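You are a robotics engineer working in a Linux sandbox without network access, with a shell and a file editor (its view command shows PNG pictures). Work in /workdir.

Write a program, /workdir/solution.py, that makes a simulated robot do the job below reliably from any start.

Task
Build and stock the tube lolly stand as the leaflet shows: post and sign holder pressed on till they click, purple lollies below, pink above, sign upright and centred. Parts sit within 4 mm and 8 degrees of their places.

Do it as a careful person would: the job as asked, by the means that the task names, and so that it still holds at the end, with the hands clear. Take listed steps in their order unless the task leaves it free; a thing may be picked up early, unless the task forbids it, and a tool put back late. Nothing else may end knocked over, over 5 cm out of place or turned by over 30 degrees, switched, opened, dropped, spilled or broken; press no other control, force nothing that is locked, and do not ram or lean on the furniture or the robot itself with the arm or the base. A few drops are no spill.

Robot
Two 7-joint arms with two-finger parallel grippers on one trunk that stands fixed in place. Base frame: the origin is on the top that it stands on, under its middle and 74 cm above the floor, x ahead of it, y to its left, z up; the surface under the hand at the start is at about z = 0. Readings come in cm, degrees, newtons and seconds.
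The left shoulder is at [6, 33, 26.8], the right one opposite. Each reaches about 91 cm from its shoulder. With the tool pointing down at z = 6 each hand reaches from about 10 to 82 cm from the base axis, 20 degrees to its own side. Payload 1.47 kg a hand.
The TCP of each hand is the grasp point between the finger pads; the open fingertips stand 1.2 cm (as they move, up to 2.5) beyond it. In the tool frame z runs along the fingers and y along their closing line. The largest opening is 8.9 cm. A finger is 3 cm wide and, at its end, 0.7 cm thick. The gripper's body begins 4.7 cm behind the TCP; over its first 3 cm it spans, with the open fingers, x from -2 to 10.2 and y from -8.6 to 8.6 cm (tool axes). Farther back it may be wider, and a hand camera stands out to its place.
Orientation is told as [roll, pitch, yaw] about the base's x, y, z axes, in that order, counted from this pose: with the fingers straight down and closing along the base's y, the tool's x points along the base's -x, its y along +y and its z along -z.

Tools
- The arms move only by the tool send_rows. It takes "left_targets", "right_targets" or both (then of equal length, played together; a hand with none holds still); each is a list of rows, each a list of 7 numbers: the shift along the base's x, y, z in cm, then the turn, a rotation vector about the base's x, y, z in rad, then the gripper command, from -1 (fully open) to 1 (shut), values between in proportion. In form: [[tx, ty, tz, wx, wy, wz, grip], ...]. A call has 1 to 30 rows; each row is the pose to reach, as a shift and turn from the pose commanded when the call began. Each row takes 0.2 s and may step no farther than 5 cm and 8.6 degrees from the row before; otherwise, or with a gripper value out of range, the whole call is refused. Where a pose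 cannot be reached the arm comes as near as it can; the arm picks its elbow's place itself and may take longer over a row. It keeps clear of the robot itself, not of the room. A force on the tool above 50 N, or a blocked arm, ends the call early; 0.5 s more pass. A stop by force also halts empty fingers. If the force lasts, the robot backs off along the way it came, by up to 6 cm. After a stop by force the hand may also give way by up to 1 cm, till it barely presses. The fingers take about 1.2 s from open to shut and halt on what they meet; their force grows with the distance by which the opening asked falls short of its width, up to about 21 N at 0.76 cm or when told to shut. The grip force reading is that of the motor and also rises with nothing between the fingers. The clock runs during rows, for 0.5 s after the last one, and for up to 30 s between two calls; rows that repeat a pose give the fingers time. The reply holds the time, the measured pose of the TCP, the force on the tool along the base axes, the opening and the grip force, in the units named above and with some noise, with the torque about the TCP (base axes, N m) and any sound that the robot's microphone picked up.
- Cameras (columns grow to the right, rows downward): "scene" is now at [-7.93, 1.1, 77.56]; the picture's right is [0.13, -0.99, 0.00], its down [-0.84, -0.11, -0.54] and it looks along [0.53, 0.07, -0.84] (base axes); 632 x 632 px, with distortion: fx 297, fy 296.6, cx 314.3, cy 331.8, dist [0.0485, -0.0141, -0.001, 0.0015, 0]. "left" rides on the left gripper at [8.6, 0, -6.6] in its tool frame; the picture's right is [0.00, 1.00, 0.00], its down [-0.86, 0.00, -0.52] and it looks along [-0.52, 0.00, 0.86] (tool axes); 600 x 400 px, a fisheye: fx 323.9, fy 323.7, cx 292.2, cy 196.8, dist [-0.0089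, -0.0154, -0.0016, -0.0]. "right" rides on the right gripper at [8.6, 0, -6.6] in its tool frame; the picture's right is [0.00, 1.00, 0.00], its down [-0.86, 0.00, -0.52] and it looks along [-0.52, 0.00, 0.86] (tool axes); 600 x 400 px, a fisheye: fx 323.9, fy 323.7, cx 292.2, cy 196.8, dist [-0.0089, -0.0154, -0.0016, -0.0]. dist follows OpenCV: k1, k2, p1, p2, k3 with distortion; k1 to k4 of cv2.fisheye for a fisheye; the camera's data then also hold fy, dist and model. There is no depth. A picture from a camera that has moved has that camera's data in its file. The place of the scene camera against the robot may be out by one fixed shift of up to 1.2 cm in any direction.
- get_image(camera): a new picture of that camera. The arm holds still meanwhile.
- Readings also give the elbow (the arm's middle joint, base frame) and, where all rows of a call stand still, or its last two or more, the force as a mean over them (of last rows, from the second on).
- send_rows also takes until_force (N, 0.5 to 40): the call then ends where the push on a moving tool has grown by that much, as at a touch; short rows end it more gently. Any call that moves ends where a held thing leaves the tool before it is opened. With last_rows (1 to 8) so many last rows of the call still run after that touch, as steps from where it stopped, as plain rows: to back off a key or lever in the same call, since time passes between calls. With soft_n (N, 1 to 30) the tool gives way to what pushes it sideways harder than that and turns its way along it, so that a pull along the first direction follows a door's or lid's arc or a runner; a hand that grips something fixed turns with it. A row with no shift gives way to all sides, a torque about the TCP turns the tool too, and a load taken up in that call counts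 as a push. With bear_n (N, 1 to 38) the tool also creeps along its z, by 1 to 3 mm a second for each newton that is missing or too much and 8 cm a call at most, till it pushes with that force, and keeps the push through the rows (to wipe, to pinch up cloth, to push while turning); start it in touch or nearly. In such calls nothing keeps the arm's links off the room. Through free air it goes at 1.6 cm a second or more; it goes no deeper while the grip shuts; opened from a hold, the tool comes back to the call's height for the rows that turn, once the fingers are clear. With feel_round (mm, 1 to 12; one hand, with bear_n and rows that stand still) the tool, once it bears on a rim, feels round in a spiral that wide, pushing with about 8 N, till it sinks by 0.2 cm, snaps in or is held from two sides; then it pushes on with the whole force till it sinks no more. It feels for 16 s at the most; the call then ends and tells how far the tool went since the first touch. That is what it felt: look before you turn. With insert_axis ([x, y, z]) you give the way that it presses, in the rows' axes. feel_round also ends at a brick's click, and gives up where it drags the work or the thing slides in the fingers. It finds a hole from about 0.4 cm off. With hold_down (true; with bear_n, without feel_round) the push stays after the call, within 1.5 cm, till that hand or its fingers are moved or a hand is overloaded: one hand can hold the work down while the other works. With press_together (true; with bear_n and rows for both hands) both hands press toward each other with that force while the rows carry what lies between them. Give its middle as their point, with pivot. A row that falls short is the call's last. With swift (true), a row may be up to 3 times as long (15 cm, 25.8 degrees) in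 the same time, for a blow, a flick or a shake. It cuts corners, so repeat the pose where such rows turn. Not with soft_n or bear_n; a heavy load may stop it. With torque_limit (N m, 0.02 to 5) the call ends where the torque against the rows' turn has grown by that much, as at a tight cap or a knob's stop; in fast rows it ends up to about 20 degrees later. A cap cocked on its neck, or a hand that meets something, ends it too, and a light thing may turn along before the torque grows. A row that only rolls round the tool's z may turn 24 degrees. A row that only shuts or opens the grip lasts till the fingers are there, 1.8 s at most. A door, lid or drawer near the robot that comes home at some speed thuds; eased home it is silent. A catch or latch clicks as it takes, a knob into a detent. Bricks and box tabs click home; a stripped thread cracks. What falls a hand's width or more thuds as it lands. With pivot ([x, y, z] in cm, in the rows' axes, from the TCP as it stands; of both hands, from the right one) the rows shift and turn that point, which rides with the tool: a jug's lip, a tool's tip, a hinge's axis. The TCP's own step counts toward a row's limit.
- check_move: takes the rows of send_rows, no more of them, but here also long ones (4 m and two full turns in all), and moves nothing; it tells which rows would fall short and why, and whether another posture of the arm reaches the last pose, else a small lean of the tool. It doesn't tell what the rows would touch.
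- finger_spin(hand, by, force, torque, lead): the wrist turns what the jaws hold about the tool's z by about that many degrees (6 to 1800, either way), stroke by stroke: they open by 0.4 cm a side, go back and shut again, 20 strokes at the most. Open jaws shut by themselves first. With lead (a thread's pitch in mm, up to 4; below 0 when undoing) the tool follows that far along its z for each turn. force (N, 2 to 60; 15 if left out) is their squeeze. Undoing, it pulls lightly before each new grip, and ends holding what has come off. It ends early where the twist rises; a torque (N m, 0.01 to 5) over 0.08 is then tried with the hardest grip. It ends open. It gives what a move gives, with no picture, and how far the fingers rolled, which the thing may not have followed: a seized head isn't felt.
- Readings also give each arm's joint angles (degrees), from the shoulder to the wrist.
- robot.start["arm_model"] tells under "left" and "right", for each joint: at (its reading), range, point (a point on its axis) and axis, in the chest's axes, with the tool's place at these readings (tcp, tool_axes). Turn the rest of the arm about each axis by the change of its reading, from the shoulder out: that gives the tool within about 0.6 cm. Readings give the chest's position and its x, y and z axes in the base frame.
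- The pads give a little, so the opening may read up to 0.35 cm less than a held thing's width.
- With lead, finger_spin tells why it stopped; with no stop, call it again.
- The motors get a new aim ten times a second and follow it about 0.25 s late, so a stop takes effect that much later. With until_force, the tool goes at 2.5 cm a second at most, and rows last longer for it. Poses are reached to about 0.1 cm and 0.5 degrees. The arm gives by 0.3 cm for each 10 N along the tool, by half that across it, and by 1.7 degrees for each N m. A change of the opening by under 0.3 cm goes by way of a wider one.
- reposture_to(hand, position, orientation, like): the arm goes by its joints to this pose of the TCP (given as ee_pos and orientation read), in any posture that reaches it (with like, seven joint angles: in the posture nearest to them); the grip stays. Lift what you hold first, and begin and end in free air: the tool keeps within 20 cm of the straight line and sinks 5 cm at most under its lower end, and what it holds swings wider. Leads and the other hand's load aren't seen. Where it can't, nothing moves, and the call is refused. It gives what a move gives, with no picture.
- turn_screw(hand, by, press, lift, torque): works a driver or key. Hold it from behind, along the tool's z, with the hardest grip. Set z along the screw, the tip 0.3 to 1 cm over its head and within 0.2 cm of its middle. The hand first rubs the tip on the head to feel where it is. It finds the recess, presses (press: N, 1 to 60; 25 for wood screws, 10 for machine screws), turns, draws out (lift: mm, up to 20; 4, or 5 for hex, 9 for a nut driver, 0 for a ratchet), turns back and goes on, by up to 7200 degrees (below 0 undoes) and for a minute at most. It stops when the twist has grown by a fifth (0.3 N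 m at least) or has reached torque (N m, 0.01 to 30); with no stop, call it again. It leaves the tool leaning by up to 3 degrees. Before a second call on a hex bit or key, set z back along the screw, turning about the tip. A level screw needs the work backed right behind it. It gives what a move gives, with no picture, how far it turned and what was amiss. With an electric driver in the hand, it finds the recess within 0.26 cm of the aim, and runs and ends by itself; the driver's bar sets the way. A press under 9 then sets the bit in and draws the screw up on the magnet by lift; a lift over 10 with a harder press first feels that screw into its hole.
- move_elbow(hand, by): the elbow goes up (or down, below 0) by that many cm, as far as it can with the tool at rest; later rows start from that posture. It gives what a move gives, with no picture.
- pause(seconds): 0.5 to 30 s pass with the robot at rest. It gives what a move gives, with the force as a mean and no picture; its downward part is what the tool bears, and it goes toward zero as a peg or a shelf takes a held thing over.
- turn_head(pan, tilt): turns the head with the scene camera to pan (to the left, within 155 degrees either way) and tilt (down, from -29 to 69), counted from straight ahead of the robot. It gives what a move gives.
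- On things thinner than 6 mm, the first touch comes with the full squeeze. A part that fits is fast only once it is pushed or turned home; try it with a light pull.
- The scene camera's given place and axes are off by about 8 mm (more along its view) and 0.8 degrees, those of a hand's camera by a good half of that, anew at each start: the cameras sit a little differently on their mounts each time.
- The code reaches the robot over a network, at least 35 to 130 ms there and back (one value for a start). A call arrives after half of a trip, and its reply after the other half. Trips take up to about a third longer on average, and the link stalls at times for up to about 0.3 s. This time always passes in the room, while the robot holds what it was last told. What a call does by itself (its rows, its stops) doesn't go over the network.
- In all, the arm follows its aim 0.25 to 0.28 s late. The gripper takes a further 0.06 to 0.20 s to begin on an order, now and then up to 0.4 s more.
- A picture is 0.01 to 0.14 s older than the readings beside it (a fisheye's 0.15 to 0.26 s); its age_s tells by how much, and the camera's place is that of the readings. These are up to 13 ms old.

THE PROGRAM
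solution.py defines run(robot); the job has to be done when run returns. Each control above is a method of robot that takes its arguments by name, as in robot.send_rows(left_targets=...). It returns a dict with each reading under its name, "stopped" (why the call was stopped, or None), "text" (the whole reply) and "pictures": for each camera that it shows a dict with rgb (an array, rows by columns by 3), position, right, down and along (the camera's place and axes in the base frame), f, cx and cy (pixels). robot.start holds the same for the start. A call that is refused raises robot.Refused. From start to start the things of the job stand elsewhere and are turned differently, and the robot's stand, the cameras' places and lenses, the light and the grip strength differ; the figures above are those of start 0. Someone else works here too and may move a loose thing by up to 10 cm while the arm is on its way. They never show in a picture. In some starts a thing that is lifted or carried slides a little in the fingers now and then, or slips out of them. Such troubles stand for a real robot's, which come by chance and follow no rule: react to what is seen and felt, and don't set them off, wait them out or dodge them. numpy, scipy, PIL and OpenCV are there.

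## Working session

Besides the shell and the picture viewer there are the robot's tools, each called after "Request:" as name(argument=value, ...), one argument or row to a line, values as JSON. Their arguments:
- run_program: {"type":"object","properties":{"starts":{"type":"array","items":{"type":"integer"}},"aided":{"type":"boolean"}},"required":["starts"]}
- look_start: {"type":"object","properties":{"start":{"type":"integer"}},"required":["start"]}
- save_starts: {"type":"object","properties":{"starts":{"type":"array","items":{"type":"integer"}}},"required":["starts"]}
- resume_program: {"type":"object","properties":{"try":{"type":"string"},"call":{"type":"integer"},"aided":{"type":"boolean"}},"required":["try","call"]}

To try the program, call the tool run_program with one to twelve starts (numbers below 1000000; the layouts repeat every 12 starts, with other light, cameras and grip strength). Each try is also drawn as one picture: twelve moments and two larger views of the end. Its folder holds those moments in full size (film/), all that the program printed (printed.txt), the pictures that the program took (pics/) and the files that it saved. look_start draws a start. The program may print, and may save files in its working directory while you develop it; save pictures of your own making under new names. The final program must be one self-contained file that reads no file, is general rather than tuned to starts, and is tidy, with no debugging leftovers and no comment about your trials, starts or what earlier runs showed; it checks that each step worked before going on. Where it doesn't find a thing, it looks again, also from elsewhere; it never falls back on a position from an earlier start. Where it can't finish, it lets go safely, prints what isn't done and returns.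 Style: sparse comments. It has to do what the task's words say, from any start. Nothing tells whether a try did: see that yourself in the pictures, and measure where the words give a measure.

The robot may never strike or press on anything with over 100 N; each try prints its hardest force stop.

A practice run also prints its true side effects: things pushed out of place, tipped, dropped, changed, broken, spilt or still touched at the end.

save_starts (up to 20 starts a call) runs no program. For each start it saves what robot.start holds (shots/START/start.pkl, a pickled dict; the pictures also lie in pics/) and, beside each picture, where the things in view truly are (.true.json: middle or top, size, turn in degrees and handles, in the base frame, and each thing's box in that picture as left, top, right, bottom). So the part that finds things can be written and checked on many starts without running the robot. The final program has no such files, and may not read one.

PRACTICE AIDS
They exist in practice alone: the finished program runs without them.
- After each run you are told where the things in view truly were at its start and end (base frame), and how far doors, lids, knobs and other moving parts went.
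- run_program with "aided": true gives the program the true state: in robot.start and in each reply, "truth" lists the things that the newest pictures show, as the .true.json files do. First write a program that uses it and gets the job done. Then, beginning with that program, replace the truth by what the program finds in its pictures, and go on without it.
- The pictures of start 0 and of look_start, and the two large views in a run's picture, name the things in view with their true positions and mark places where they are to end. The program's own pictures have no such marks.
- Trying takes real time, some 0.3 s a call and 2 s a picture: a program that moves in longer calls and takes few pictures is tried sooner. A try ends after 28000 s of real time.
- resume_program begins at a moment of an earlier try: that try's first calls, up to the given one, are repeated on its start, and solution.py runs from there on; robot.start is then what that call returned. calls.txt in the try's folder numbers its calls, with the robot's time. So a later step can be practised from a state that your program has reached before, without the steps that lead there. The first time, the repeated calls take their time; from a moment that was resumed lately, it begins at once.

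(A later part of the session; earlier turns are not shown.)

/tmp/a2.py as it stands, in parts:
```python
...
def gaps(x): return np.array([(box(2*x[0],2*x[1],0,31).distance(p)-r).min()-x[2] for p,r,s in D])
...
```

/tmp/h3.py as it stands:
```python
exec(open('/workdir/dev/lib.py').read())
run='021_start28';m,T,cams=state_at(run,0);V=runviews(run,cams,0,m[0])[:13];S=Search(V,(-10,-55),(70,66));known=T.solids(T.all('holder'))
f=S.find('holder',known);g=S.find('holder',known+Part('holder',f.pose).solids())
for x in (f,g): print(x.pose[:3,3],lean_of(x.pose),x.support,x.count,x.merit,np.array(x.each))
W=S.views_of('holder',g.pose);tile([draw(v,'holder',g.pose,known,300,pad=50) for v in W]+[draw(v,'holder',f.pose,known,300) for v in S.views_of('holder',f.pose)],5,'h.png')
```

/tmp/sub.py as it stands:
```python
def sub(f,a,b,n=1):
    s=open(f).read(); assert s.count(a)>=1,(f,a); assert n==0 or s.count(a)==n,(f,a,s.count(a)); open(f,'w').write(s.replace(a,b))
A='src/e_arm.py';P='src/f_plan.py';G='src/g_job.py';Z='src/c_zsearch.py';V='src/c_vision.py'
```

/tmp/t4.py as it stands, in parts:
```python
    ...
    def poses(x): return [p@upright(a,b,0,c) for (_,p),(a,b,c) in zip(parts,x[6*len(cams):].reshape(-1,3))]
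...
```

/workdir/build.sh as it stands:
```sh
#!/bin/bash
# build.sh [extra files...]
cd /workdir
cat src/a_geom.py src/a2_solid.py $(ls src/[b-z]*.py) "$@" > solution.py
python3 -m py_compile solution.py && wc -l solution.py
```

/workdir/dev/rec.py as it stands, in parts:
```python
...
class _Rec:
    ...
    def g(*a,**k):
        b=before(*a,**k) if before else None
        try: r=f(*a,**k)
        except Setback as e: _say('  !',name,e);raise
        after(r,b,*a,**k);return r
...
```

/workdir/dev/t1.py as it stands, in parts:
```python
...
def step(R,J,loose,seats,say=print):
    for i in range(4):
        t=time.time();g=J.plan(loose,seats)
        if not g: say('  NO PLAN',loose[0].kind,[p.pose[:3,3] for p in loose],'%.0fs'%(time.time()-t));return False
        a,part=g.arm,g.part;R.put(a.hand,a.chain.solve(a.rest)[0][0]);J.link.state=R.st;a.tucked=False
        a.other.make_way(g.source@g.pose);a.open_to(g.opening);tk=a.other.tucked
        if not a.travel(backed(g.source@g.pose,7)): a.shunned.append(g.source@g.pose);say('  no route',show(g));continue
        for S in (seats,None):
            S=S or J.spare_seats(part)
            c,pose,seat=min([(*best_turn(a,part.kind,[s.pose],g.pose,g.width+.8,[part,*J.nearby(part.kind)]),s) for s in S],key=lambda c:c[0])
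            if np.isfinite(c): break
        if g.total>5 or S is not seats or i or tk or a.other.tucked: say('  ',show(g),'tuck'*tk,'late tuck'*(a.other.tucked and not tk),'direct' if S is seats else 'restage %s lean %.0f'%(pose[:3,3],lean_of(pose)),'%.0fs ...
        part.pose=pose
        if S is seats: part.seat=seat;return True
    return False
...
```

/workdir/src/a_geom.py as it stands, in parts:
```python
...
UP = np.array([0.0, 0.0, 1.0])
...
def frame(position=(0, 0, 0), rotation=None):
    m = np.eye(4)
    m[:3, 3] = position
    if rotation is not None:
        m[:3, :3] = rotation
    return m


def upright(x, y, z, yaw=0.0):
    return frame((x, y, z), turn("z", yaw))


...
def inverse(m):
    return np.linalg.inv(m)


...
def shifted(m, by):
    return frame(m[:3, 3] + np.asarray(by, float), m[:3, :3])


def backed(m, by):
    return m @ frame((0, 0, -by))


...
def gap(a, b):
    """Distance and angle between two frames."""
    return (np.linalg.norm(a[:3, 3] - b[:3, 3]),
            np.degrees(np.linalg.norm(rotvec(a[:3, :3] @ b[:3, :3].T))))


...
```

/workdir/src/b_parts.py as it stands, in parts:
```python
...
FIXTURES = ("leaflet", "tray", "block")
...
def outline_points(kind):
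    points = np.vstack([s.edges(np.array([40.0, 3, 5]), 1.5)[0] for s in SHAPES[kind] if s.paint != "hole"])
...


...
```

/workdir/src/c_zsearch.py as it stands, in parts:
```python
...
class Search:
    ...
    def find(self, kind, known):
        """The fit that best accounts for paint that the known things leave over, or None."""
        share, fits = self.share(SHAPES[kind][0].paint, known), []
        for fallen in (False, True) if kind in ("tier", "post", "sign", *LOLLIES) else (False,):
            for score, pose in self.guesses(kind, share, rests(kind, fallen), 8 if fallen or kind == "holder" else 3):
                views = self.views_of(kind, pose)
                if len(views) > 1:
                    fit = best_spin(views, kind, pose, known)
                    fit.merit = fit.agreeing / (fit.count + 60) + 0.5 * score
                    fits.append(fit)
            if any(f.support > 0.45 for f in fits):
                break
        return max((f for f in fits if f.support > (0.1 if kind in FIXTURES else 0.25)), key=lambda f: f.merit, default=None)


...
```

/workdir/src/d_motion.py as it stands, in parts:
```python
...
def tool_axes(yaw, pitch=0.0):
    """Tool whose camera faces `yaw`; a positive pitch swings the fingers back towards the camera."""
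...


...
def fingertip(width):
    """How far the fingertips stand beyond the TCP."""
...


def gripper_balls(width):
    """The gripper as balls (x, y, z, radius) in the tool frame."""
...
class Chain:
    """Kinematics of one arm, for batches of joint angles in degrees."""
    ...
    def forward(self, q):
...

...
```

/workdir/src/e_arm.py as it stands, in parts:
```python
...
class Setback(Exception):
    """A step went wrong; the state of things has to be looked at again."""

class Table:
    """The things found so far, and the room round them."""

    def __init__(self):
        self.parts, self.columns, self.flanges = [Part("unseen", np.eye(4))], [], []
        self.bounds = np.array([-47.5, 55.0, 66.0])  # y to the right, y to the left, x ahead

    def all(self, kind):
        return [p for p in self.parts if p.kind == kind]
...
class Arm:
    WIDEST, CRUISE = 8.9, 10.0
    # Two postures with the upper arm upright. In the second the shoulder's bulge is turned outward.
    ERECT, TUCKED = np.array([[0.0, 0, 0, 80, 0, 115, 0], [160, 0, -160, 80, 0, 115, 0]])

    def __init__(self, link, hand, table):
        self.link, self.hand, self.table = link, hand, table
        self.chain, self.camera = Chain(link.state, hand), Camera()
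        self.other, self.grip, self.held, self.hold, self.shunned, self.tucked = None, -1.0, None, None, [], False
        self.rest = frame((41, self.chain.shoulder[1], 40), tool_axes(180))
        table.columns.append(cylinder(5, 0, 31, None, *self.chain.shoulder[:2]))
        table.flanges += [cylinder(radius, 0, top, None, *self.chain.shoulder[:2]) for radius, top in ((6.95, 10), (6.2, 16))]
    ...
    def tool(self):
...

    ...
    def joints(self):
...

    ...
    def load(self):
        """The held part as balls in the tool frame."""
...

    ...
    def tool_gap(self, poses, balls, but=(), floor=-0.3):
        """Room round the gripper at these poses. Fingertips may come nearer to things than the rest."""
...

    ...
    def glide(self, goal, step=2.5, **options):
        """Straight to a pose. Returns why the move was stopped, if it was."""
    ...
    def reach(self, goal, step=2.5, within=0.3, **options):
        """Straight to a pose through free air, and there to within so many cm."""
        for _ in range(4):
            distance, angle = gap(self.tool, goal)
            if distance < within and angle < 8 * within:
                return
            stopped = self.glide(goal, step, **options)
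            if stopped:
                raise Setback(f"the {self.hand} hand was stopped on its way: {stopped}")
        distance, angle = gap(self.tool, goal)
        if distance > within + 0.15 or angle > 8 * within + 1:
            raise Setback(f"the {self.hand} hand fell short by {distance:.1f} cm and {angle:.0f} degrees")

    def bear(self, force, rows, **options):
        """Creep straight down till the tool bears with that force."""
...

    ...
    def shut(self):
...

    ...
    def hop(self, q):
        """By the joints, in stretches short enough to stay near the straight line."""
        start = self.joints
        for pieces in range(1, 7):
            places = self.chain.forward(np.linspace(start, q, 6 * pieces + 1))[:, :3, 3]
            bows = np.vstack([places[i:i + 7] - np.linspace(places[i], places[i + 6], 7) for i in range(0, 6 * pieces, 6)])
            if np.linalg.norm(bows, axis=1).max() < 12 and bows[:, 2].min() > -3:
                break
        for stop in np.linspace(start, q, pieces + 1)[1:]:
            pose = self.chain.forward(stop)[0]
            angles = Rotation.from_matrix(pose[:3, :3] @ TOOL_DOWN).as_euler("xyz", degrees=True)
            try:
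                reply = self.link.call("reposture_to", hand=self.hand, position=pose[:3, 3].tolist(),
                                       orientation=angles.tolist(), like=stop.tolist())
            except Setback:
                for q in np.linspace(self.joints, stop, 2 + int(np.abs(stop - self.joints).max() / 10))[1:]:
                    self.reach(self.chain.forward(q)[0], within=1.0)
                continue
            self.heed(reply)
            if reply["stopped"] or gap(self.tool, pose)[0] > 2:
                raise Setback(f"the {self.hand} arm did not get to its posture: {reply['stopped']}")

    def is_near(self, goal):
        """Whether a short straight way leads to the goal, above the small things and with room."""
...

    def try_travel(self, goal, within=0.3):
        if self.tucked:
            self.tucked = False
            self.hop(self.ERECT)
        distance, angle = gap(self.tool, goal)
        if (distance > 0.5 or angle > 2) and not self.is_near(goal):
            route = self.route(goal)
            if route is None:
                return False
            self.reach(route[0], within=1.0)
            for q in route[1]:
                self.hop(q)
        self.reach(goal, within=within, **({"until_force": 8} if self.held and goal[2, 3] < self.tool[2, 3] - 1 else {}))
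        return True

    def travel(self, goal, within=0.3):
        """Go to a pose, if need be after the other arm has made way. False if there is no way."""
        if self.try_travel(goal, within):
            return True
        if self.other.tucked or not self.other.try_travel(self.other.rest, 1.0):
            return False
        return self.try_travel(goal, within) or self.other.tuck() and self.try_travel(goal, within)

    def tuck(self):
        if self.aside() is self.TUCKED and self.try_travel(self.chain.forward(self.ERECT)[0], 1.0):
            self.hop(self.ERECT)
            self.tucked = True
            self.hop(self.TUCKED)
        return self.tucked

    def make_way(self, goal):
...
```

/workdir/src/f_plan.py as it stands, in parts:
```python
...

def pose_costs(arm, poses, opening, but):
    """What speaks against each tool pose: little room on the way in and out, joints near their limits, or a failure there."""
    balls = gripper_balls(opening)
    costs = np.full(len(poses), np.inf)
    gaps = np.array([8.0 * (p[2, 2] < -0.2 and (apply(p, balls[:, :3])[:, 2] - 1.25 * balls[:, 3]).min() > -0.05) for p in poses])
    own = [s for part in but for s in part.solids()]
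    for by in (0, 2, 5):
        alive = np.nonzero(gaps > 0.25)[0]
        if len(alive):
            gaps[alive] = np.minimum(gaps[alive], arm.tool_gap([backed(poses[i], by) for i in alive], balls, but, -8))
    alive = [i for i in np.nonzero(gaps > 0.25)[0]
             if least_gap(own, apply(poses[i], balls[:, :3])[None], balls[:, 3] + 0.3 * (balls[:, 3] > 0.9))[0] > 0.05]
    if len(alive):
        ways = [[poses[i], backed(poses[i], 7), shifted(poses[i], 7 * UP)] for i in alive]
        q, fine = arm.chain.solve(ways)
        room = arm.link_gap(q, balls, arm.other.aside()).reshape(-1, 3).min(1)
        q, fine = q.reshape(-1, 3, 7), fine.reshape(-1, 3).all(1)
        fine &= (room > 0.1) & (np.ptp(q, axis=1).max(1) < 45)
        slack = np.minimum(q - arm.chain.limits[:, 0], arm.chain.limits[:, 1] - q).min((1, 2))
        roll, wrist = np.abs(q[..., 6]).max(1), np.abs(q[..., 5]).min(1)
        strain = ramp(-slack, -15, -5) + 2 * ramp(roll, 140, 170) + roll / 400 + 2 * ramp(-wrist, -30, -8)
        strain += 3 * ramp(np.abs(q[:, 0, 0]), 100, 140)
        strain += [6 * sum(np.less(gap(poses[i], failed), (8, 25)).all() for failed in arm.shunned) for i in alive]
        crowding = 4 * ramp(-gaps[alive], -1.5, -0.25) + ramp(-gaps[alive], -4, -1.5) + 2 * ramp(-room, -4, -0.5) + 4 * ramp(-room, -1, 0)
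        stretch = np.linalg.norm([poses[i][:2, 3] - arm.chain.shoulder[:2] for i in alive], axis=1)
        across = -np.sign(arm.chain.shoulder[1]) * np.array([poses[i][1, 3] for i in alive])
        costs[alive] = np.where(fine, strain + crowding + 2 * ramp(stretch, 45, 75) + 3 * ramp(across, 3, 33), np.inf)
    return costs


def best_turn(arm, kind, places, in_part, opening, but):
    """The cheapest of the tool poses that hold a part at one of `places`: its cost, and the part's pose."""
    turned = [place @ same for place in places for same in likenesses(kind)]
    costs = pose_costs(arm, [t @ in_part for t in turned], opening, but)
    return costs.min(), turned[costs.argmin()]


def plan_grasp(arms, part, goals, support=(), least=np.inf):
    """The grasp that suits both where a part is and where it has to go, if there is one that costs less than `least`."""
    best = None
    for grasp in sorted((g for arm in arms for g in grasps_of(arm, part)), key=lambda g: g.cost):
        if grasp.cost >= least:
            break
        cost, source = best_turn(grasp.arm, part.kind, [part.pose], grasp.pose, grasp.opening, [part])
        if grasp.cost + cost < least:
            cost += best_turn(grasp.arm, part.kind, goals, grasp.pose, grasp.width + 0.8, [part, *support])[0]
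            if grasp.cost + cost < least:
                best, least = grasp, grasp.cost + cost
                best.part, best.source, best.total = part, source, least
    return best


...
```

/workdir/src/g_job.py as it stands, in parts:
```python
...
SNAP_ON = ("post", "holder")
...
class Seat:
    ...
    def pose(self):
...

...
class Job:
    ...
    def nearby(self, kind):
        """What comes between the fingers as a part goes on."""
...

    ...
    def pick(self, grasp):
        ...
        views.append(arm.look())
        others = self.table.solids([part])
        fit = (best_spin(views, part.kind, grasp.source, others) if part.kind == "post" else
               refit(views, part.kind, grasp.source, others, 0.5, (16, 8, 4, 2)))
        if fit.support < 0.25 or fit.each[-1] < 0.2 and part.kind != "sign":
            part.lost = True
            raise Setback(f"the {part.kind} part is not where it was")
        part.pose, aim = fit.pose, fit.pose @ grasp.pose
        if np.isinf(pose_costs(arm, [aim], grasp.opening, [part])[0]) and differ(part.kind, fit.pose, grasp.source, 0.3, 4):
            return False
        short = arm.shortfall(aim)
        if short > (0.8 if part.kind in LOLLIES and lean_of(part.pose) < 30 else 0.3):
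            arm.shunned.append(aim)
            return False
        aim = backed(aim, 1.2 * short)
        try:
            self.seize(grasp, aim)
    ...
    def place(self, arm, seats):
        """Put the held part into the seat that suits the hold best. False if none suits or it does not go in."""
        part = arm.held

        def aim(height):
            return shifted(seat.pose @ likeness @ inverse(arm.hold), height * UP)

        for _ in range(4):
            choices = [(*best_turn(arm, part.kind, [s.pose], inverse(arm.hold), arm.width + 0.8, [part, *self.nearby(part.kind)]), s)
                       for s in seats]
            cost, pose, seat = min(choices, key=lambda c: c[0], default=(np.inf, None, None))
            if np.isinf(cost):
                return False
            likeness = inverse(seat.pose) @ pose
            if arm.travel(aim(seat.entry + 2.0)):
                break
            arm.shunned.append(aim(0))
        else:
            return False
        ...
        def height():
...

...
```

```bash
cd /workdir && python3 - <<'E'
exec(open('/workdir/dev/lib.py').read())
for f in sorted(glob.glob('/workdir/runs/020_start1[235]/log.pkl')):
    log=pickle.load(open(f,'rb'))
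    for i,(n,k,r) in enumerate(log):
        if n=='reposture_to' and isinstance(r,dict) and k['like'][2]==-160: print(k['hand'],log[i-1][2][k['hand']+'_joint angles'],r[k['hand']+'_joint angles'])
C=Chain(log[0][2],'right')
for q in ([0,0,0,70,0,115,0],[0,0,0,80,0,115,0]): print(C.forward(np.array(q,float))[0][:3,3])
E
```

```text
left [77.4, -9.2, -79.1, 95.6, 1.7, 103.4, -2.0] [140.8, -0.1, -140.8, 80.0, 0.0, 115.0, 0.0]
right [76.7, -9.1, -78.5, 95.7, 1.9, 103.3, -2.1] [135.2, 0.0, -135.2, 80.0, 0.0, 115.0, 0.0]
right [78.1, -9.0, -79.8, 95.5, 1.7, 103.5, -1.9] [137.5, 0.0, -137.5, 80.0, -0.1, 114.9, 0.0]
left [78.1, -9.1, -79.7, 95.6, 1.7, 103.5, -1.9] [135.1, -0.3, -134.9, 79.7, -0.2, 115.2, 0.2]
left [76.9, -8.3, -79.0, 95.4, 2.4, 103.5, -2.5] [137.1, -0.2, -136.9, 79.7, -0.2, 115.1, 0.2]
left [77.0, -9.0, -78.7, 95.7, 2.1, 103.4, -2.0] [142.7, 0.2, -142.7, 80.2, 0.0, 114.8, 0.1]
right [77.3, -9.4, -78.8, 95.6, 1.6, 103.4, -2.0] [143.6, 0.0, -143.6, 79.9, 0.0, 115.1, 0.0]
[ 46.2  -33.02  49.84]
[ 44.58 -33.02  43.87]
```

```bash
cd /workdir && python3 - <<'E'
exec(open('/tmp/sub.py').read())
sub(A,'''    ERECT, TUCKED = np.array([[0.0, 0, 0, 80, 0, 115, 0], [160, 0, -160, 80, 0, 115, 0]])''','''    ERECT, TUCKED = np.array([[0.0, 0, 0, 68, 0, 115, 0], [160, 0, -160, 85, 0, 115, 0]])''')
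sub(A,'''class Table:''','''class OutOfReach(Setback):
    """The robot kept the hand from a pose."""


class Table:''')
sub(A,'''            raise Setback(f"the {self.hand} hand fell short''','''            raise OutOfReach(f"the {self.hand} hand fell short''')
sub(A,'''            if reply["stopped"] or gap(self.tool, pose)[0] > 2:
                raise Setback(f"the {self.hand} arm did not get to its posture: {reply['stopped']}")
''','''            if reply["stopped"]:
                raise Setback(f"the {self.hand} arm was stopped on its way: {reply['stopped']}")
            if gap(self.tool, pose)[0] > 2:
                raise OutOfReach(f"the {self.hand} arm did not get to its posture")
''')
s=open(A).read();i=s.index('    def try_travel');j=s.index('    def travel(')
s=s[:i]+'''    def try_travel(self, goal, within=0.3):
        try:
            if self.tucked:
                self.tucked = False
                self.hop(self.ERECT)
            distance, angle = gap(self.tool, goal)
            if (distance > 0.5 or angle > 2) and not self.is_near(goal):
                route = self.route(goal)
                if route is None:
                    return False
                self.reach(route[0], within=1.0)
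                for q in route[1]:
                    self.hop(q)
            self.reach(goal, within=within, **({"until_force": 8} if self.held and goal[2, 3] < self.tool[2, 3] - 1 else {}))
        except OutOfReach:
            return False
        return True

'''+s[j:]
open(A,'w').write(s)
sub(A,'''            self.hop(self.ERECT)
            self.tucked = True
            self.hop(self.TUCKED)
''','''            self.hop(self.TUCKED)
            self.tucked = abs(self.joints[2]) > 90
''')
sub(P,'''def pose_costs(arm, poses, opening, but):''','''def pose_costs(arm, poses, width, opening, but):''')
sub(P,'''    for by in (0, 2, 5):
        alive = np.nonzero(gaps > 0.25)[0]
        if len(alive):
            gaps[alive] = np.minimum(gaps[alive], arm.tool_gap([backed(poses[i], by) for i in alive], balls, but, -8))
''','''    for by, jaws in ((0, balls), (0, gripper_balls(width)), (2, balls), (5, balls)):
        alive = np.nonzero(gaps > 0.25)[0]
        if len(alive):
            gaps[alive] = np.minimum(gaps[alive], arm.tool_gap([backed(poses[i], by) for i in alive], jaws, but, -8))
''')
sub(P,'''def best_turn(arm, kind, places, in_part, opening, but):''','''def best_turn(arm, kind, places, in_part, width, opening, but):''')
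sub(P,'''[t @ in_part for t in turned], opening, but)''','''[t @ in_part for t in turned], width, opening, but)''')
sub(P,'''grasp.pose, grasp.opening, [part])''','''grasp.pose, grasp.width, grasp.opening, [part])''')
sub(P,'''grasp.pose, grasp.width + 0.8, [part, *support])''','''grasp.pose, grasp.width, grasp.width + 0.8, [part, *support])''')
sub(G,'''pose_costs(arm, [aim], grasp.opening, [part])''','''pose_costs(arm, [aim], grasp.width, grasp.opening, [part])''')
sub(G,'''            choices = [(*best_turn(arm, part.kind, [s.pose], inverse(arm.hold), arm.width + 0.8, [part, *self.nearby(part.kind)]), s)
                       for s in seats]
''','''            but = [part, *self.nearby(part.kind)]
            choices = [(*best_turn(arm, part.kind, [s.pose], inverse(arm.hold), arm.width, arm.width + 0.8, but), s) for s in seats]
''')
sub('dev/t1.py','g.pose,g.width+.8','g.pose,g.width,g.width+.8')
sub(Z,'''                    fits.append(fit)
''','''                    fits += [fit] * (kind in FIXTURES or sorted(fit.each)[-2] > 0.1)
''')
E
grep -n "def place" -A 48 src/g_job.py; grep -n "def push_home" -A 36 src/g_job.py
```

```text
320:    def place(self, arm, seats):
321-        """Put the held part into the seat that suits the hold best. False if none suits or it does not go in."""
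322-        part = arm.held
323-
324-        def aim(height):
325-            return shifted(seat.pose @ likeness @ inverse(arm.hold), height * UP)
326-
327-        for _ in range(4):
328-            but = [part, *self.nearby(part.kind)]
329-            choices = [(*best_turn(arm, part.kind, [s.pose], inverse(arm.hold), arm.width, arm.width + 0.8, but), s) for s in seats]
330-            cost, pose, seat = min(choices, key=lambda c: c[0], default=(np.inf, None, None))
331-            if np.isinf(cost):
332-                return False
333-            likeness = inverse(seat.pose) @ pose
334-            if arm.travel(aim(seat.entry + 2.0)):
335-                break
336-            arm.shunned.append(aim(0))
337-        else:
338-            return False
339-        watchers = [arm] + [arm.other] * (not arm.other.held and self.call_witness(arm, seat))
340-        for _ in range(5):
341-            self.line_up(arm, seat, watchers, aim)
342-            if self.push_home(arm, seat):
343-                break
344-            arm.glide(shifted(arm.tool, (seat.pose[2, 3] + seat.entry + 1.0 - part.pose[2, 3]) * UP), 0.5)
345-        else:
346-            return False
347-        arm.open_to(arm.width + (0.6 if part.kind == "tier" else 0.9))
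348-        part.pose, part.seat = seat.pose @ likeness, seat if seat in self.seats else None
349-        arm.reach(backed(arm.tool, 6), 1.5, 0.5)
350-        if part.seat and part.kind not in SNAP_ON:
351-            views, others = [a.look() for a in watchers], self.table.solids([part])
352-            fit = fit_part(views, part.kind, part.pose, (0.2, 0.2, 0, 3 * (part.kind == "sign"), 0, 3), (6, 3, 2), others)
353-            if fit.support < 0.2 and fit.count > 25:
354-                part.seat = None
355-                raise Setback(f"the {part.kind} part does not show in its place")
356-            if part.kind == "sign":
357-                self.centre_sign(arm, part, aim(0))
358-            else:
359-                part.pose = news(fit, views, part, others)
360-        return True
361-
362-    def centre_sign(self, arm, sign, grip):
363-        """The sign is loose in its slot: measure it from both sides, and pinch it upright and to the middle if it is off."""
364-        middle, facing = apply(sign.pose, 4.5 * UP), yaw_of(sign.pose) + 90
365-        for _ in range(2):
366-            views = []
367-            for side in (-40, 40):
368-                wishes = [(abs(swing) / 15 + abs(pitch + 15) / 30 + far / 10, facing + back + side + swing, pitch, 24 + far)
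401:    def push_home(self, arm, seat):
402-        """Feel for the opening and, once the part has entered, press it home."""
403-        part, snaps = arm.held, self.link.snaps
404-        snap_on = part.kind in SNAP_ON and seat in self.seats
405-
406-        def height():
407-            return part.pose[2, 3] - seat.pose[2, 3]
408-
409-        def sink(rows):
410-            before = height()
411-            arm.bear(4, rows)
412-            if 0.15 < height() < before - 0.1:
413-                sink(8)
414-
415-        if not seat.entry:
416-            arm.bear(2, 12)
417-            return height() < 0.8
418-        sink(5 + int(6 * seat.entry))
419-        if height() > (seat.entry - 0.5 if snap_on else 0.45):
420-            arm.bear(8 if snap_on else 4, 3, feel_round=5)
421-            sink(8)
422-        if not snap_on:
423-            return height() < 0.6
424-        for force in (15, 22, 30):
425-            if self.link.snaps == snaps and height() < seat.entry - 0.1:
426-                arm.bear(force, 10)
427-        if self.link.snaps == snaps and height() < 0.4:
428-            return bool(arm.glide(shifted(arm.tool, 0.6 * UP), 0.1, until_force=2.5))
429-        return self.link.snaps > snaps
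430-
431-    def finish(self):
432-        """Leave nothing in the fingers and the hands clear, and tell what is not done."""
433-        for arm in self.arms:
434-            try:
435-                if arm.held and not self.place(arm, self.spare_seats(arm.held)):
436-                    arm.glide(shifted(arm.tool, -arm.tool[2, 3] * UP), 0.5, until_force=3)
437-                    arm.open_to(arm.width + 1.0)
```

```bash
cd /workdir && python3 - <<'E'
exec(open('/tmp/sub.py').read())
sub(G,'''        if not snap_on:
            return height() < 0.6
        for force in (15, 22, 30):
            if self.link.snaps == snaps and height() < seat.entry - 0.1:
                arm.bear(force, 10)
        if self.link.snaps == snaps and height() < 0.4:
            return bool(arm.glide(shifted(arm.tool, 0.6 * UP), 0.1, until_force=2.5))
        return self.link.snaps > snaps
''','''        for force in (15, 22) if snap_on else ():
            if self.link.snaps == snaps and height() < seat.entry - 0.1:
                arm.bear(force, 10)
        return self.link.snaps > snaps or height() < (0.8 if snap_on else 0.6)

    def press_on(self, arm, part):
        """Press on a part's top with shut fingers."""
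        over = frame((outline_points(part.kind)[:, 2].max() + fingertip(0) + 1.5) * UP, tool_axes(0))
        cost, pose = best_turn(arm, part.kind, [part.pose, part.pose @ upright(0, 0, 0, 90)], over, 0, arm.width, [part])
        if np.isfinite(cost) and arm.travel(pose @ over):
            arm.shut()
            arm.bear(4, 14)
            arm.bear(25, 12)
            arm.glide(shifted(pose @ over, 3 * UP))
''')
sub(G,'''        part = arm.held

        def aim(height):''','''        part, snaps = arm.held, self.link.snaps

        def aim(height):''')
sub(G,'''        if part.seat and part.kind not in SNAP_ON:
            views, others''','''        if part.seat and part.kind in SNAP_ON:
            if self.link.snaps == snaps:
                self.press_on(arm, part)
            if self.link.snaps == snaps:
                part.seat = None
                raise Setback(f"the {part.kind} did not click")
        elif part.seat:
            views, others''')
sub(G,'''            but = [part, *self.nearby(part.kind)]
            choices''','''            choices''')
sub(G,'''        for _ in range(4):
            choices''','''        but = [part, *self.nearby(part.kind)]
        for _ in range(4):
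            choices''')
E
cat > /tmp/weak.py <<'E'

_bear=Arm.bear
def _weak(a,force,rows,**k):
    if a.held and a.held.kind=='holder' and force>8: force=5
    return _bear(a,force,rows,**k)
Arm.bear=_weak
_LIMIT=1000
E
./build.sh dev/rec.py /tmp/weak.py; (timeout 560 python3 dev/t1.py 0 1 2 3 4 5 > /tmp/a.txt 2>&1 &  timeout 560 python3 dev/t1.py 6 7 8 9 10 11 > /tmp/b.txt 2>&1; wait); cat /tmp/a.txt /tmp/b.txt
```

```text
1881 solution.py
-- 0
Traceback (most recent call last):
  File "/workdir/dev/t1.py", line 29, in <module>
    if not step(R,J,loose,seats): loose[0].pose,loose[0].seat=seats[0].pose,seats[0]
           ~~~~^^^^^^^^^^^^^^^^^
  File "/workdir/dev/t1.py", line 20, in step
    if g.total>5 or S is not seats or i or tk or a.other.tucked: say('  ',show(g),'tuck'*tk,'late tuck'*(a.other.tucked and not tk),'direct' if S is seats else 'restage %s lean %.0f'%(pose[:3,3],lean_of(pose)),'%.0fs'%(time.time()-t))
                                                                                  ~~~~~~^~~
TypeError: can't multiply sequence by non-int of type 'numpy.bool'
-- 6
   purple [13.2 25.9  0. ] left cost 8.9 pitch 30 w 2.1   direct 5s
-- 7
  NO PLAN purple [array([ 9.9, 25.6,  0. ])] 9s
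Traceback (most recent call last):
  File "/workdir/dev/t1.py", line 29, in <module>
    if not step(R,J,loose,seats): loose[0].pose,loose[0].seat=seats[0].pose,seats[0]
           ~~~~^^^^^^^^^^^^^^^^^
  File "/workdir/dev/t1.py", line 20, in step
    if g.total>5 or S is not seats or i or tk or a.other.tucked: say('  ',show(g),'tuck'*tk,'late tuck'*(a.other.tucked and not tk),'direct' if S is seats else 'restage %s lean %.0f'%(pose[:3,3],lean_of(pose)),'%.0fs'%(time.time()-t))
                                                                                  ~~~~~~^~~
TypeError: can't multiply sequence by non-int of type 'numpy.bool'
```

```bash
cd /workdir && sed -i "s/'tuck'\*tk,'late tuck'\*(a.other.tucked and not tk)/'tuck'*bool(tk),'late tuck'*bool(a.other.tucked and not tk)/" dev/t1.py; nohup nice python3 dev/t1.py 0 1 2 3 4 5 6 7 8 9 10 11 > /tmp/a.txt 2>&1 &
```

```text
(no output)
```

Request:
run_program(
  starts=[31,25],
  aided=true,
)

```text
start 31: the program ran to its end; ended at 106 s after 52 calls; force stops 0; side effects: none; picture: runs/022_start31/film.png
truly, at the start (base frame, cm): weighted stand foot middle [39.5, 4.4, 1.9], turned -3.0 degrees; upper tier middle [38.0, 22.4, 1.2], turned 177.0 degrees; stand sign middle [13.3, 2.7, 5.1], turned -98.0 degrees; purple tube lolly middle [39.2, 38.0, 4.4], turned 35.0 degrees; purple tube lolly middle [51.6, 37.8, 4.0], turned 59.0 degrees; purple tube lolly middle [9.9, 25.6, 4.0], turned -162.0 degrees; purple tube lolly middle [32.0, 54.0, 4.0], turned -80.0 degrees; pink tube lolly middle [20.8, -11.9, 4.0], turned 109.0 degrees; pink tube lolly middle [27.2, 1.0, 4.0], turned 80.0 degrees; pink tube lolly middle [14.9, -13.5, 4.0], turned -56.0 degrees; pink tube lolly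 middle [27.4, -12.5, 4.0], turned -94.0 degrees; stand post middle [16.8, 20.1, 8.2], turned -60.0 degrees; sign holder middle [24.3, 8.5, 1.7], turned -58.0 degrees; grape lolly tray middle [35.8, 39.4, 1.1], turned -91.0 degrees; leaflet middle [61.0, 4.2, 13.3], turned -90.0 degrees; strawberry lolly tray middle [33.0, -25.0, 1.1], turned -90.0 degrees
truly, at the end (base frame, cm): weighted stand foot middle [39.5, 4.4, 1.9], turned -3.0 degrees; upper tier middle [38.0, 22.4, 1.2], turned 177.0 degrees; stand sign middle [13.3, 2.7, 5.1], turned -98.0 degrees; purple tube lolly middle [39.2, 38.0, 4.4], turned 35.0 degrees; purple tube lolly middle [51.6, 37.8, 4.0], turned 59.0 degrees; purple tube lolly middle [9.9, 25.6, 4.0], turned -162.0 degrees; purple tube lolly middle [32.0, 54.0, 4.0], turned -80.0 degrees; pink tube lolly middle [20.8, -11.9, 4.0], turned 109.0 degrees; pink tube lolly middle [27.2, 1.0, 4.0], turned 80.0 degrees; pink tube lolly middle [14.9, -13.5, 4.0], turned -56.0 degrees; pink tube lolly middle [27.4, -12.5, 4.0], turned -94.0 degrees; stand post middle [16.8, 20.1, 8.2], turned -60.0 degrees; sign holder middle [24.3, 8.5, 1.7], turned -58.0 degrees; grape lolly tray middle [35.8, 39.4, 1.1], turned -91.0 degrees; strawberry lolly tray middle [33.0, -25.0, 1.1], turned -90.0 degrees
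TypeError: can't multiply sequence by non-int of type 'numpy.bool'
calls 53, real 131 s, cpu 14 s

start 25: the program ran to its end; ended at 112 s after 55 calls; force stops 0; side effects: none; picture: runs/022_start25/film.png
truly, at the start (base frame, cm): weighted stand foot middle [35.8, 6.4, 1.9], turned -90.0 degrees; upper tier middle [34.1, 23.3, 1.2], turned -98.0 degrees; stand sign middle [29.3, -8.8, 5.1], turned -123.0 degrees; purple tube lolly middle [19.4, 18.9, 4.0], turned 9.0 degrees; purple tube lolly middle [38.9, 50.4, 4.0], turned 110.0 degrees; purple tube lolly middle [13.8, 43.5, 4.0], turned 22.0 degrees; purple tube lolly middle [6.8, 12.1, 4.0], turned 19.0 degrees; pink tube lolly middle [48.2, -19.1, 4.0], turned -57.0 degrees; pink tube lolly middle [35.5, -33.9, 4.4], turned 132.0 degrees; pink tube lolly middle [29.3, -22.8, 4.4], turned -167.0 degrees; pink tube lolly middle [26.5, -16.5, 4.0], turned -11.0 degrees; stand post middle [20.3, 10.2, 8.2], turned -83.0 degrees; sign holder middle [23.6, -4.0, 0.8], turned 176.0 degrees; leaflet middle [57.8, 14.1, 13.3], turned -91.0 degrees; sign rest middle [29.3, -8.9, 1.0], turned -123.0 degrees; grape lolly tray middle [33.0, 39.0, 1.1], turned -90.0 degrees
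truly, at the end (base frame, cm): weighted stand foot middle [35.8, 6.4, 1.9], turned -90.0 degrees; upper tier middle [34.1, 23.3, 1.2], turned -98.0 degrees; stand sign middle [29.3, -8.8, 5.1], turned -123.0 degrees; purple tube lolly middle [19.4, 18.9, 4.0], turned 9.0 degrees; purple tube lolly middle [38.9, 50.4, 4.0], turned 110.0 degrees; purple tube lolly middle [13.8, 43.5, 4.0], turned 22.0 degrees; purple tube lolly middle [6.8, 12.1, 4.0], turned 19.0 degrees; pink tube lolly middle [48.2, -19.1, 4.0], turned -57.0 degrees; pink tube lolly middle [35.5, -33.9, 4.4], turned 132.0 degrees; pink tube lolly middle [29.3, -22.8, 4.4], turned -167.0 degrees; pink tube lolly middle [26.5, -16.5, 4.0], turned -11.0 degrees; stand post middle [20.3, 10.2, 8.2], turned -83.0 degrees; sign holder middle [23.6, -4.0, 0.8], turned 176.0 degrees; strawberry lolly tray middle [33.6, -29.0, 1.1], turned -102.0 degrees; leaflet middle [57.8, 14.1, 13.3], turned -91.0 degrees; grape lolly tray middle [33.0, 39.0, 1.1], turned -90.0 degrees
TypeError: can't multiply sequence by non-int of type 'numpy.bool'
calls 56, real 132 s, cpu 14 s
```

```bash
cd /workdir && python3 - <<'E'
exec(open('/tmp/sub.py').read())
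sub(Z,'''                    fits += [fit] * (kind in FIXTURES or sorted(fit.each)[-2] > 0.1)
''','''                    if kind in FIXTURES or sorted(fit.each)[-2] > 0.1:
                        fits.append(fit)
''')
E
./build.sh dev/rec.py /tmp/weak.py; python3 /tmp/h3.py 2>&1 | tail -3 | cut -c1-200; cat /tmp/a.txt
```

```text
1882 solution.py
    for x in (f,g): print(x.pose[:3,3],lean_of(x.pose),x.support,x.count,x.merit,np.array(x.each))
                          ^^^^^^
AttributeError: 'NoneType' object has no attribute 'pose'
```

Request:
run_program(
  starts=[31,25],
  aided=true,
)

```text
start 31: the program ran to its end; ended at 864 s after 440 calls; force stops 0; side effects: none; picture: runs/023_start31/film.png
truly, at the start (base frame, cm): weighted stand foot middle [39.5, 4.4, 1.9], turned -3.0 degrees; upper tier middle [38.0, 22.4, 1.2], turned 177.0 degrees; stand sign middle [13.3, 2.7, 5.1], turned -98.0 degrees; purple tube lolly middle [39.2, 38.0, 4.4], turned 35.0 degrees; purple tube lolly middle [51.6, 37.8, 4.0], turned 59.0 degrees; purple tube lolly middle [9.9, 25.6, 4.0], turned -162.0 degrees; purple tube lolly middle [32.0, 54.0, 4.0], turned -80.0 degrees; pink tube lolly middle [20.8, -11.9, 4.0], turned 109.0 degrees; pink tube lolly middle [27.2, 1.0, 4.0], turned 80.0 degrees; pink tube lolly middle [14.9, -13.5, 4.0], turned -56.0 degrees; pink tube lolly middle [27.4, -12.5, 4.0], turned -94.0 degrees; stand post middle [16.8, 20.1, 8.2], turned -60.0 degrees; sign holder middle [24.3, 8.5, 1.7], turned -58.0 degrees; grape lolly tray middle [35.8, 39.4, 1.1], turned -91.0 degrees; leaflet middle [61.0, 4.2, 13.3], turned -90.0 degrees; strawberry lolly tray middle [33.0, -25.0, 1.1], turned -90.0 degrees
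truly, at the end (base frame, cm): weighted stand foot middle [39.5, 4.4, 1.9], turned -3.0 degrees; upper tier middle [39.4, 4.4, 13.8], turned 178.0 degrees; stand sign middle [39.5, 4.4, 25.8], turned -3.0 degrees; purple tube lolly middle [32.9, 4.8, 5.8], turned 62.0 degrees; purple tube lolly middle [39.2, -2.1, 5.8], turned -34.0 degrees; purple tube lolly middle [46.1, 4.1, 5.8], turned 151.0 degrees; purple tube lolly middle [39.8, 11.1, 5.8], turned -142.0 degrees; pink tube lolly middle [36.7, 7.4, 17.0], turned 32.0 degrees; pink tube lolly middle [36.4, 1.6, 17.0], turned 93.0 degrees; pink tube lolly middle [42.4, 7.2, 17.0], turned -104.0 degrees; pink tube lolly middle [42.3, 1.4, 17.0], turned -157.0 degrees; stand post middle [39.5, 4.4, 9.4], turned -3.0 degrees; sign holder middle [39.5, 4.4, 19.0], turned -3.0 degrees; grape lolly tray middle [35.8, 39.4, 1.1], turned -91.0 degrees; strawberry lolly tray middle [33.0, -25.0, 1.1], turned -90.0 degrees
The stand is built and stocked.
calls 441, real 770 s, cpu 163 s

start 25: the program ran to its end; ended at 1038 s after 484 calls; force stops 0; side effects: none; picture: runs/023_start25/film.png
truly, at the start (base frame, cm): weighted stand foot middle [35.8, 6.4, 1.9], turned -90.0 degrees; upper tier middle [34.1, 23.3, 1.2], turned -98.0 degrees; stand sign middle [29.3, -8.8, 5.1], turned -123.0 degrees; purple tube lolly middle [19.4, 18.9, 4.0], turned 9.0 degrees; purple tube lolly middle [38.9, 50.4, 4.0], turned 110.0 degrees; purple tube lolly middle [13.8, 43.5, 4.0], turned 22.0 degrees; purple tube lolly middle [6.8, 12.1, 4.0], turned 19.0 degrees; pink tube lolly middle [48.2, -19.1, 4.0], turned -57.0 degrees; pink tube lolly middle [35.5, -33.9, 4.4], turned 132.0 degrees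; pink tube lolly middle [29.3, -22.8, 4.4], turned -167.0 degrees; pink tube lolly middle [26.5, -16.5, 4.0], turned -11.0 degrees; stand post middle [20.3, 10.2, 8.2], turned -83.0 degrees; sign holder middle [23.6, -4.0, 0.8], turned 176.0 degrees; leaflet middle [57.8, 14.1, 13.3], turned -91.0 degrees; sign rest middle [29.3, -8.9, 1.0], turned -123.0 degrees; grape lolly tray middle [33.0, 39.0, 1.1], turned -90.0 degrees
truly, at the end (base frame, cm): weighted stand foot middle [35.8, 6.4, 1.9], turned -90.0 degrees; upper tier middle [35.7, 6.4, 13.8], turned 89.0 degrees; stand sign middle [35.8, 6.5, 25.8], turned -90.0 degrees; purple tube lolly middle [35.7, -0.2, 5.8], turned 0.0 degrees; purple tube lolly middle [35.9, 13.0, 5.8], turned 19.0 degrees; purple tube lolly middle [42.4, 6.3, 5.8], turned -98.0 degrees; purple tube lolly middle [29.2, 6.5, 5.8], turned 34.0 degrees; pink tube lolly middle [32.8, 3.6, 17.0], turned -40.0 degrees; pink tube lolly middle [38.6, 3.5, 17.0], turned 100.0 degrees; pink tube lolly middle [32.9, 9.4, 17.0], turned 13.0 degrees; pink tube lolly middle [38.6, 9.2, 17.0], turned -73.0 degrees; stand post middle [35.8, 6.4, 9.4], turned -91.0 degrees; sign holder middle [35.8, 6.4, 19.0], turned -90.0 degrees; strawberry lolly tray middle [33.6, -29.0, 1.1], turned -102.0 degrees; leaflet middle [57.8, 14.1, 13.3], turned -91.0 degrees; grape lolly tray middle [33.0, 39.0, 1.1], turned -90.0 degrees
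The stand is built and stocked.
calls 485, real 972 s, cpu 284 s
```

```bash
cd /workdir; cat /tmp/a.txt; for s in 31 25; do grep -v "base foot\|base tier" runs/023_start$s/dev.txt | grep -A14 "PICK holder\|PICK post\|9.9" | cut -c1-200 | awk '!s[$0]++' | head -62; done
```

```text
-- 0
   pink [ 14.6 -18.    0. ] left cost 4.1 pitch 0 w 2.1 tuck  direct 6s
   pink [ 20.2 -16.9   0. ] left cost 5.2 pitch 0 w 2.1 tuck  direct 4s
-- 1
   holder [23.87 -0.11  0.94] left cost 11.0 pitch 90 w 1.3   restage [27.93 18.42  0.8 ] lean 90 91s
   holder [27.93 18.42  0.8 ] left cost 4.6 pitch 60 w 4.0   direct 2s
-- 2
   purple [12.8 24.4  0. ] left cost 7.5 pitch 30 w 2.1   direct 3s
   tier [24.6 28.4  0. ] left cost 5.3 pitch 30 w 2.0   direct 2s
-- 3
   purple [15.2 13.3  0. ] right cost 2.1 pitch 0 w 2.1 tuck  direct 3s
   sign [ 16.3 -14.7   0.6] left cost 1.6 pitch 0 w 0.3 tuck  direct 1s
-- 4
   pink [  6.3 -22.3   0. ] left cost 9.7 pitch 30 w 2.1 tuck  direct 8s
-- 5
-- 6
   purple [13.2 25.9  0. ] left cost 8.9 pitch 30 w 2.1   direct 5s
-- 7
  NO PLAN purple [array([ 9.9, 25.6,  0. ])] 8s
   holder [26.34  5.23  1.09] right cost 6.8 pitch 60 w 1.4 tuck  direct 6s
   pink [ 14.9 -13.5   0. ] left cost 3.0 pitch 0 w 2.1 tuck  direct 3s
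-- 8
   tier [13.4 19.2  0. ] right cost 3.0 pitch 0 w 2.0 tuck  direct 1s
-- 9
   purple [ 8.1 43.8  0. ] left cost 6.2 pitch 30 w 2.1   direct 5s
   pink [  4.7 -15.8   0. ] left cost 4.3 pitch 15 w 2.1 tuck  direct 5s
-- 10
   holder [13.7 18.4  0. ] right cost 2.6 pitch 0 w 1.4 tuck  direct 1s
-- 11
   pink [ 14.6 -19.5   0. ] left cost 4.2 pitch 0 w 2.1 tuck  direct 5s
 137 PICK post right [16.89 20.09  0.8 ] lean 0 cost 5.4 pitch 0
 163    hover err[ 0.06  0.06 -0.05 -1.08  0.  ] sup [0.46 0.53] n 284
 166    picked True w 0.82
 169 PICK purple left [ 9.92 25.67  0.  ] lean 0 cost 11.9 pitch 30
 175    hover err[ 0.11 -0.03  0.    0.    0.  ] sup [0.89] n 59
 178    picked True w 2.09
 182    hold err[-0.01  0.06 -0.02  0.    1.45] sup [0.78] n48 tip moved [-0.29  0.05  0.12] swing -2.4
 184    push True off [0.1  0.01 0.04] F [-1.5  0.6  4.6]
 187    placed True seat err[-0.03 -0.12  0.    0.    0.  ] sup [0.83] n105
 190   [refused reposture_to: it found no way there; nothing moved]
 202    hold err[ 0.01 -0.   -0.   -0.51  0.35] sup [0.39 0.54] n203 tip moved [ 0.09 -0.04 -0.04] swing 0.3
 206   [send_rows ['heard: snap']]
 206    push True off [-0.03 -0.08  0.06] F [-2.5 -4.8  5.6]
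 208    placed True seat err[-0.01 -0.07 -3.85 -0.82  0.  ] sup [0.34 0.25] n206
 208 PICK tier left [38.03 22.46  0.  ] lean 0 cost 0.6 pitch 0
 218    hover err[-0.01  0.06  0.   -0.01  0.  ] sup [0.74] n 517
 221    picked True w 1.99
 227    hold err[0.05 0.08 0.03 0.16 0.52] sup [0.59 0.5 ] n908 tip moved [ 0.03 -0.04  0.  ] swing 0.5
--
 233    placed True seat err[-0.01  0.03 -0.   -0.82  0.  ] sup [0.59 0.55] n909
 233 PICK holder left [22.29 11.79  1.02] lean 80 cost 10.1 pitch 60
 250    hover err[ 0.05  0.02 -0.01  1.04 -0.08] sup [0.   0.35 0.57] n 246
 253    picked True w 1.41
 259    hold err[-0.01  0.06  0.01 -0.57  0.45] sup [0.48 0.52] n153 tip moved [ 0.02 -0.04  0.11] swing 0.6
 265    push True off [ 0.05 -0.02  0.59] F [-1.3 -0.1  4.8]
 269    hover err[-0.01  0.07  0.01 -0.56  0.47] sup [0.49 0.51] n 153
 273   [send_rows ['heard: snap']]
 274    placed True seat err[-0.11  0.03 -3.44 -0.82  0.  ] sup [0.49 0.51] n153
 274 PICK pink left [27.29  1.15  0.  ] lean 0 cost 2.3 pitch 0
 284    hover err[0.06 0.06 0.   0.   0.  ] sup [0.79] n 91
 287    picked True w 2.13
 293    hold err[ 0.09  0.12 -0.11  0.    1.05] sup [0.92 0.  ] n94 tip moved [-0.14 -0.03  0.12] swing -1.1
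 295    push True off [ 0.04 -0.03 -0.13] F [ 0.9 -0.1  0.2]
 299    placed True seat err[0.01 0.01 0.   0.   0.  ] sup [0.87 0.57] n172
 299 PICK pink right [ 27.37 -12.41   0.  ] lean 0 cost 2.7 pitch 15
 172 PICK post left [20.32 10.08  0.8 ] lean 0 cost 0.2 pitch 0
 185    hover err[-0.01 -0.09 -0.05  0.11  0.  ] sup [0.54 0.55 0.54] n 423
 188    picked True w 0.84
 194    hold err[-0.02 -0.02 -0.    0.53  0.87] sup [0.54 0.66] n184 tip moved [-0.07  0.08 -0.02] swing -0.8
 197   [send_rows ['heard: snap']]
 197    push True off [-0.05 -0.04  0.02] F [-0.7  0.9  2.5]
 199    placed True seat err[ 0.05 -0.18 -3.95  0.6   0.  ] sup [0.55 0.31] n192
 199 PICK tier left [34.08 23.22  0.  ] lean 0 cost 1.1 pitch 0
 208    hover err[-0.03 -0.06  0.   -0.41  0.  ] sup [0.71] n 520
 211    picked True w 1.99
 217    hold err[-0.09 -0.03 -0.    0.34  0.76] sup [0.62 0.56] n903 tip moved [0.11 0.04 0.  ] swing 0.7
 220    push True off [ 0.03 -0.04  0.01] F [-1.2  2.4  5.3]
 224    placed True seat err[-0.05  0.02 -0.   -0.4   0.  ] sup [0.63 0.68] n924
 224 PICK holder right [23.85 -0.13  0.85] lean 91 cost 10.5 pitch 90
 243    hover err[-0.03 -0.01 -0.12  0.35 -0.54] sup [0.57 0.6  0.56] n 473
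 246    picked True w 1.4
 246    placed False  err[ 0.   -0.09  3.49  0.5  -0.6 ] sup [0.57 0.6  0.56] n473
 253    hold err[-0.11 -0.11  0.11 -0.27  0.84] sup [0.57 0.32] n123 tip moved [ 0.21  0.04 -0.15] swing 0.7
 256    push True off [0.   0.08 0.14] F [-0.3 -0.1  1.9]
 258    placed True  err[ 0.08 -0.1  -1.9  -0.    0.  ] sup [0.6 0.3] n116
 258 PICK holder left [ 37.93 -17.58   0.8 ] lean 90 cost 5.5 pitch 60
 279    hover err[-0.02 -0.   -0.2   0.08 -0.19] sup [0.68 0.69 0.7 ] n 370
 282    picked True w 4.02
 288    hold err[-0.07 -0.05 -0.01 -0.57 -0.17] sup [0.48 0.68] n224 tip moved [ 0.02 -0.03  0.  ] swing -0.8
 294    push True off [ 0.05 -0.04  0.62] F [0.  0.8 4.6]
 299    hover err[-0.07 -0.05 -0.01 -0.55 -0.29] sup [0.48 0.67] n 225
 303   [send_rows ['heard: snap']]
 304    placed True seat err[ 0.15  0.02 -3.54 -0.4  -1.  ] sup [0.48 0.67] n225
 304 PICK pink right [ 48.17 -19.16   0.  ] lean 0 cost 1.7 pitch 0
 313    hover err[-0.05 -0.04  0.    0.    0.  ] sup [0.91] n 91
 316    picked True w 2.14
 322    hold err[-0.15 -0.21 -0.04  0.    2.43] sup [0.93 0.  ] n38 tip moved [-0.41  0.05  0.04] swing -3.2
 327    hold err[-0.   -0.13 -0.13  0.   -0.02] sup [0.86 0.51] n39 tip moved [0.36 0.07 0.03] swing 3.1
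 331    hold err[-0.05 -0.16 -0.11  0.   -0.44] sup [0.45 0.48] n57 tip moved [-0.05  0.01 -0.03] swing -0.6
 332    push True off [-0.11  0.01 -0.1 ] F [-1.8 -1.4  3.8]
```

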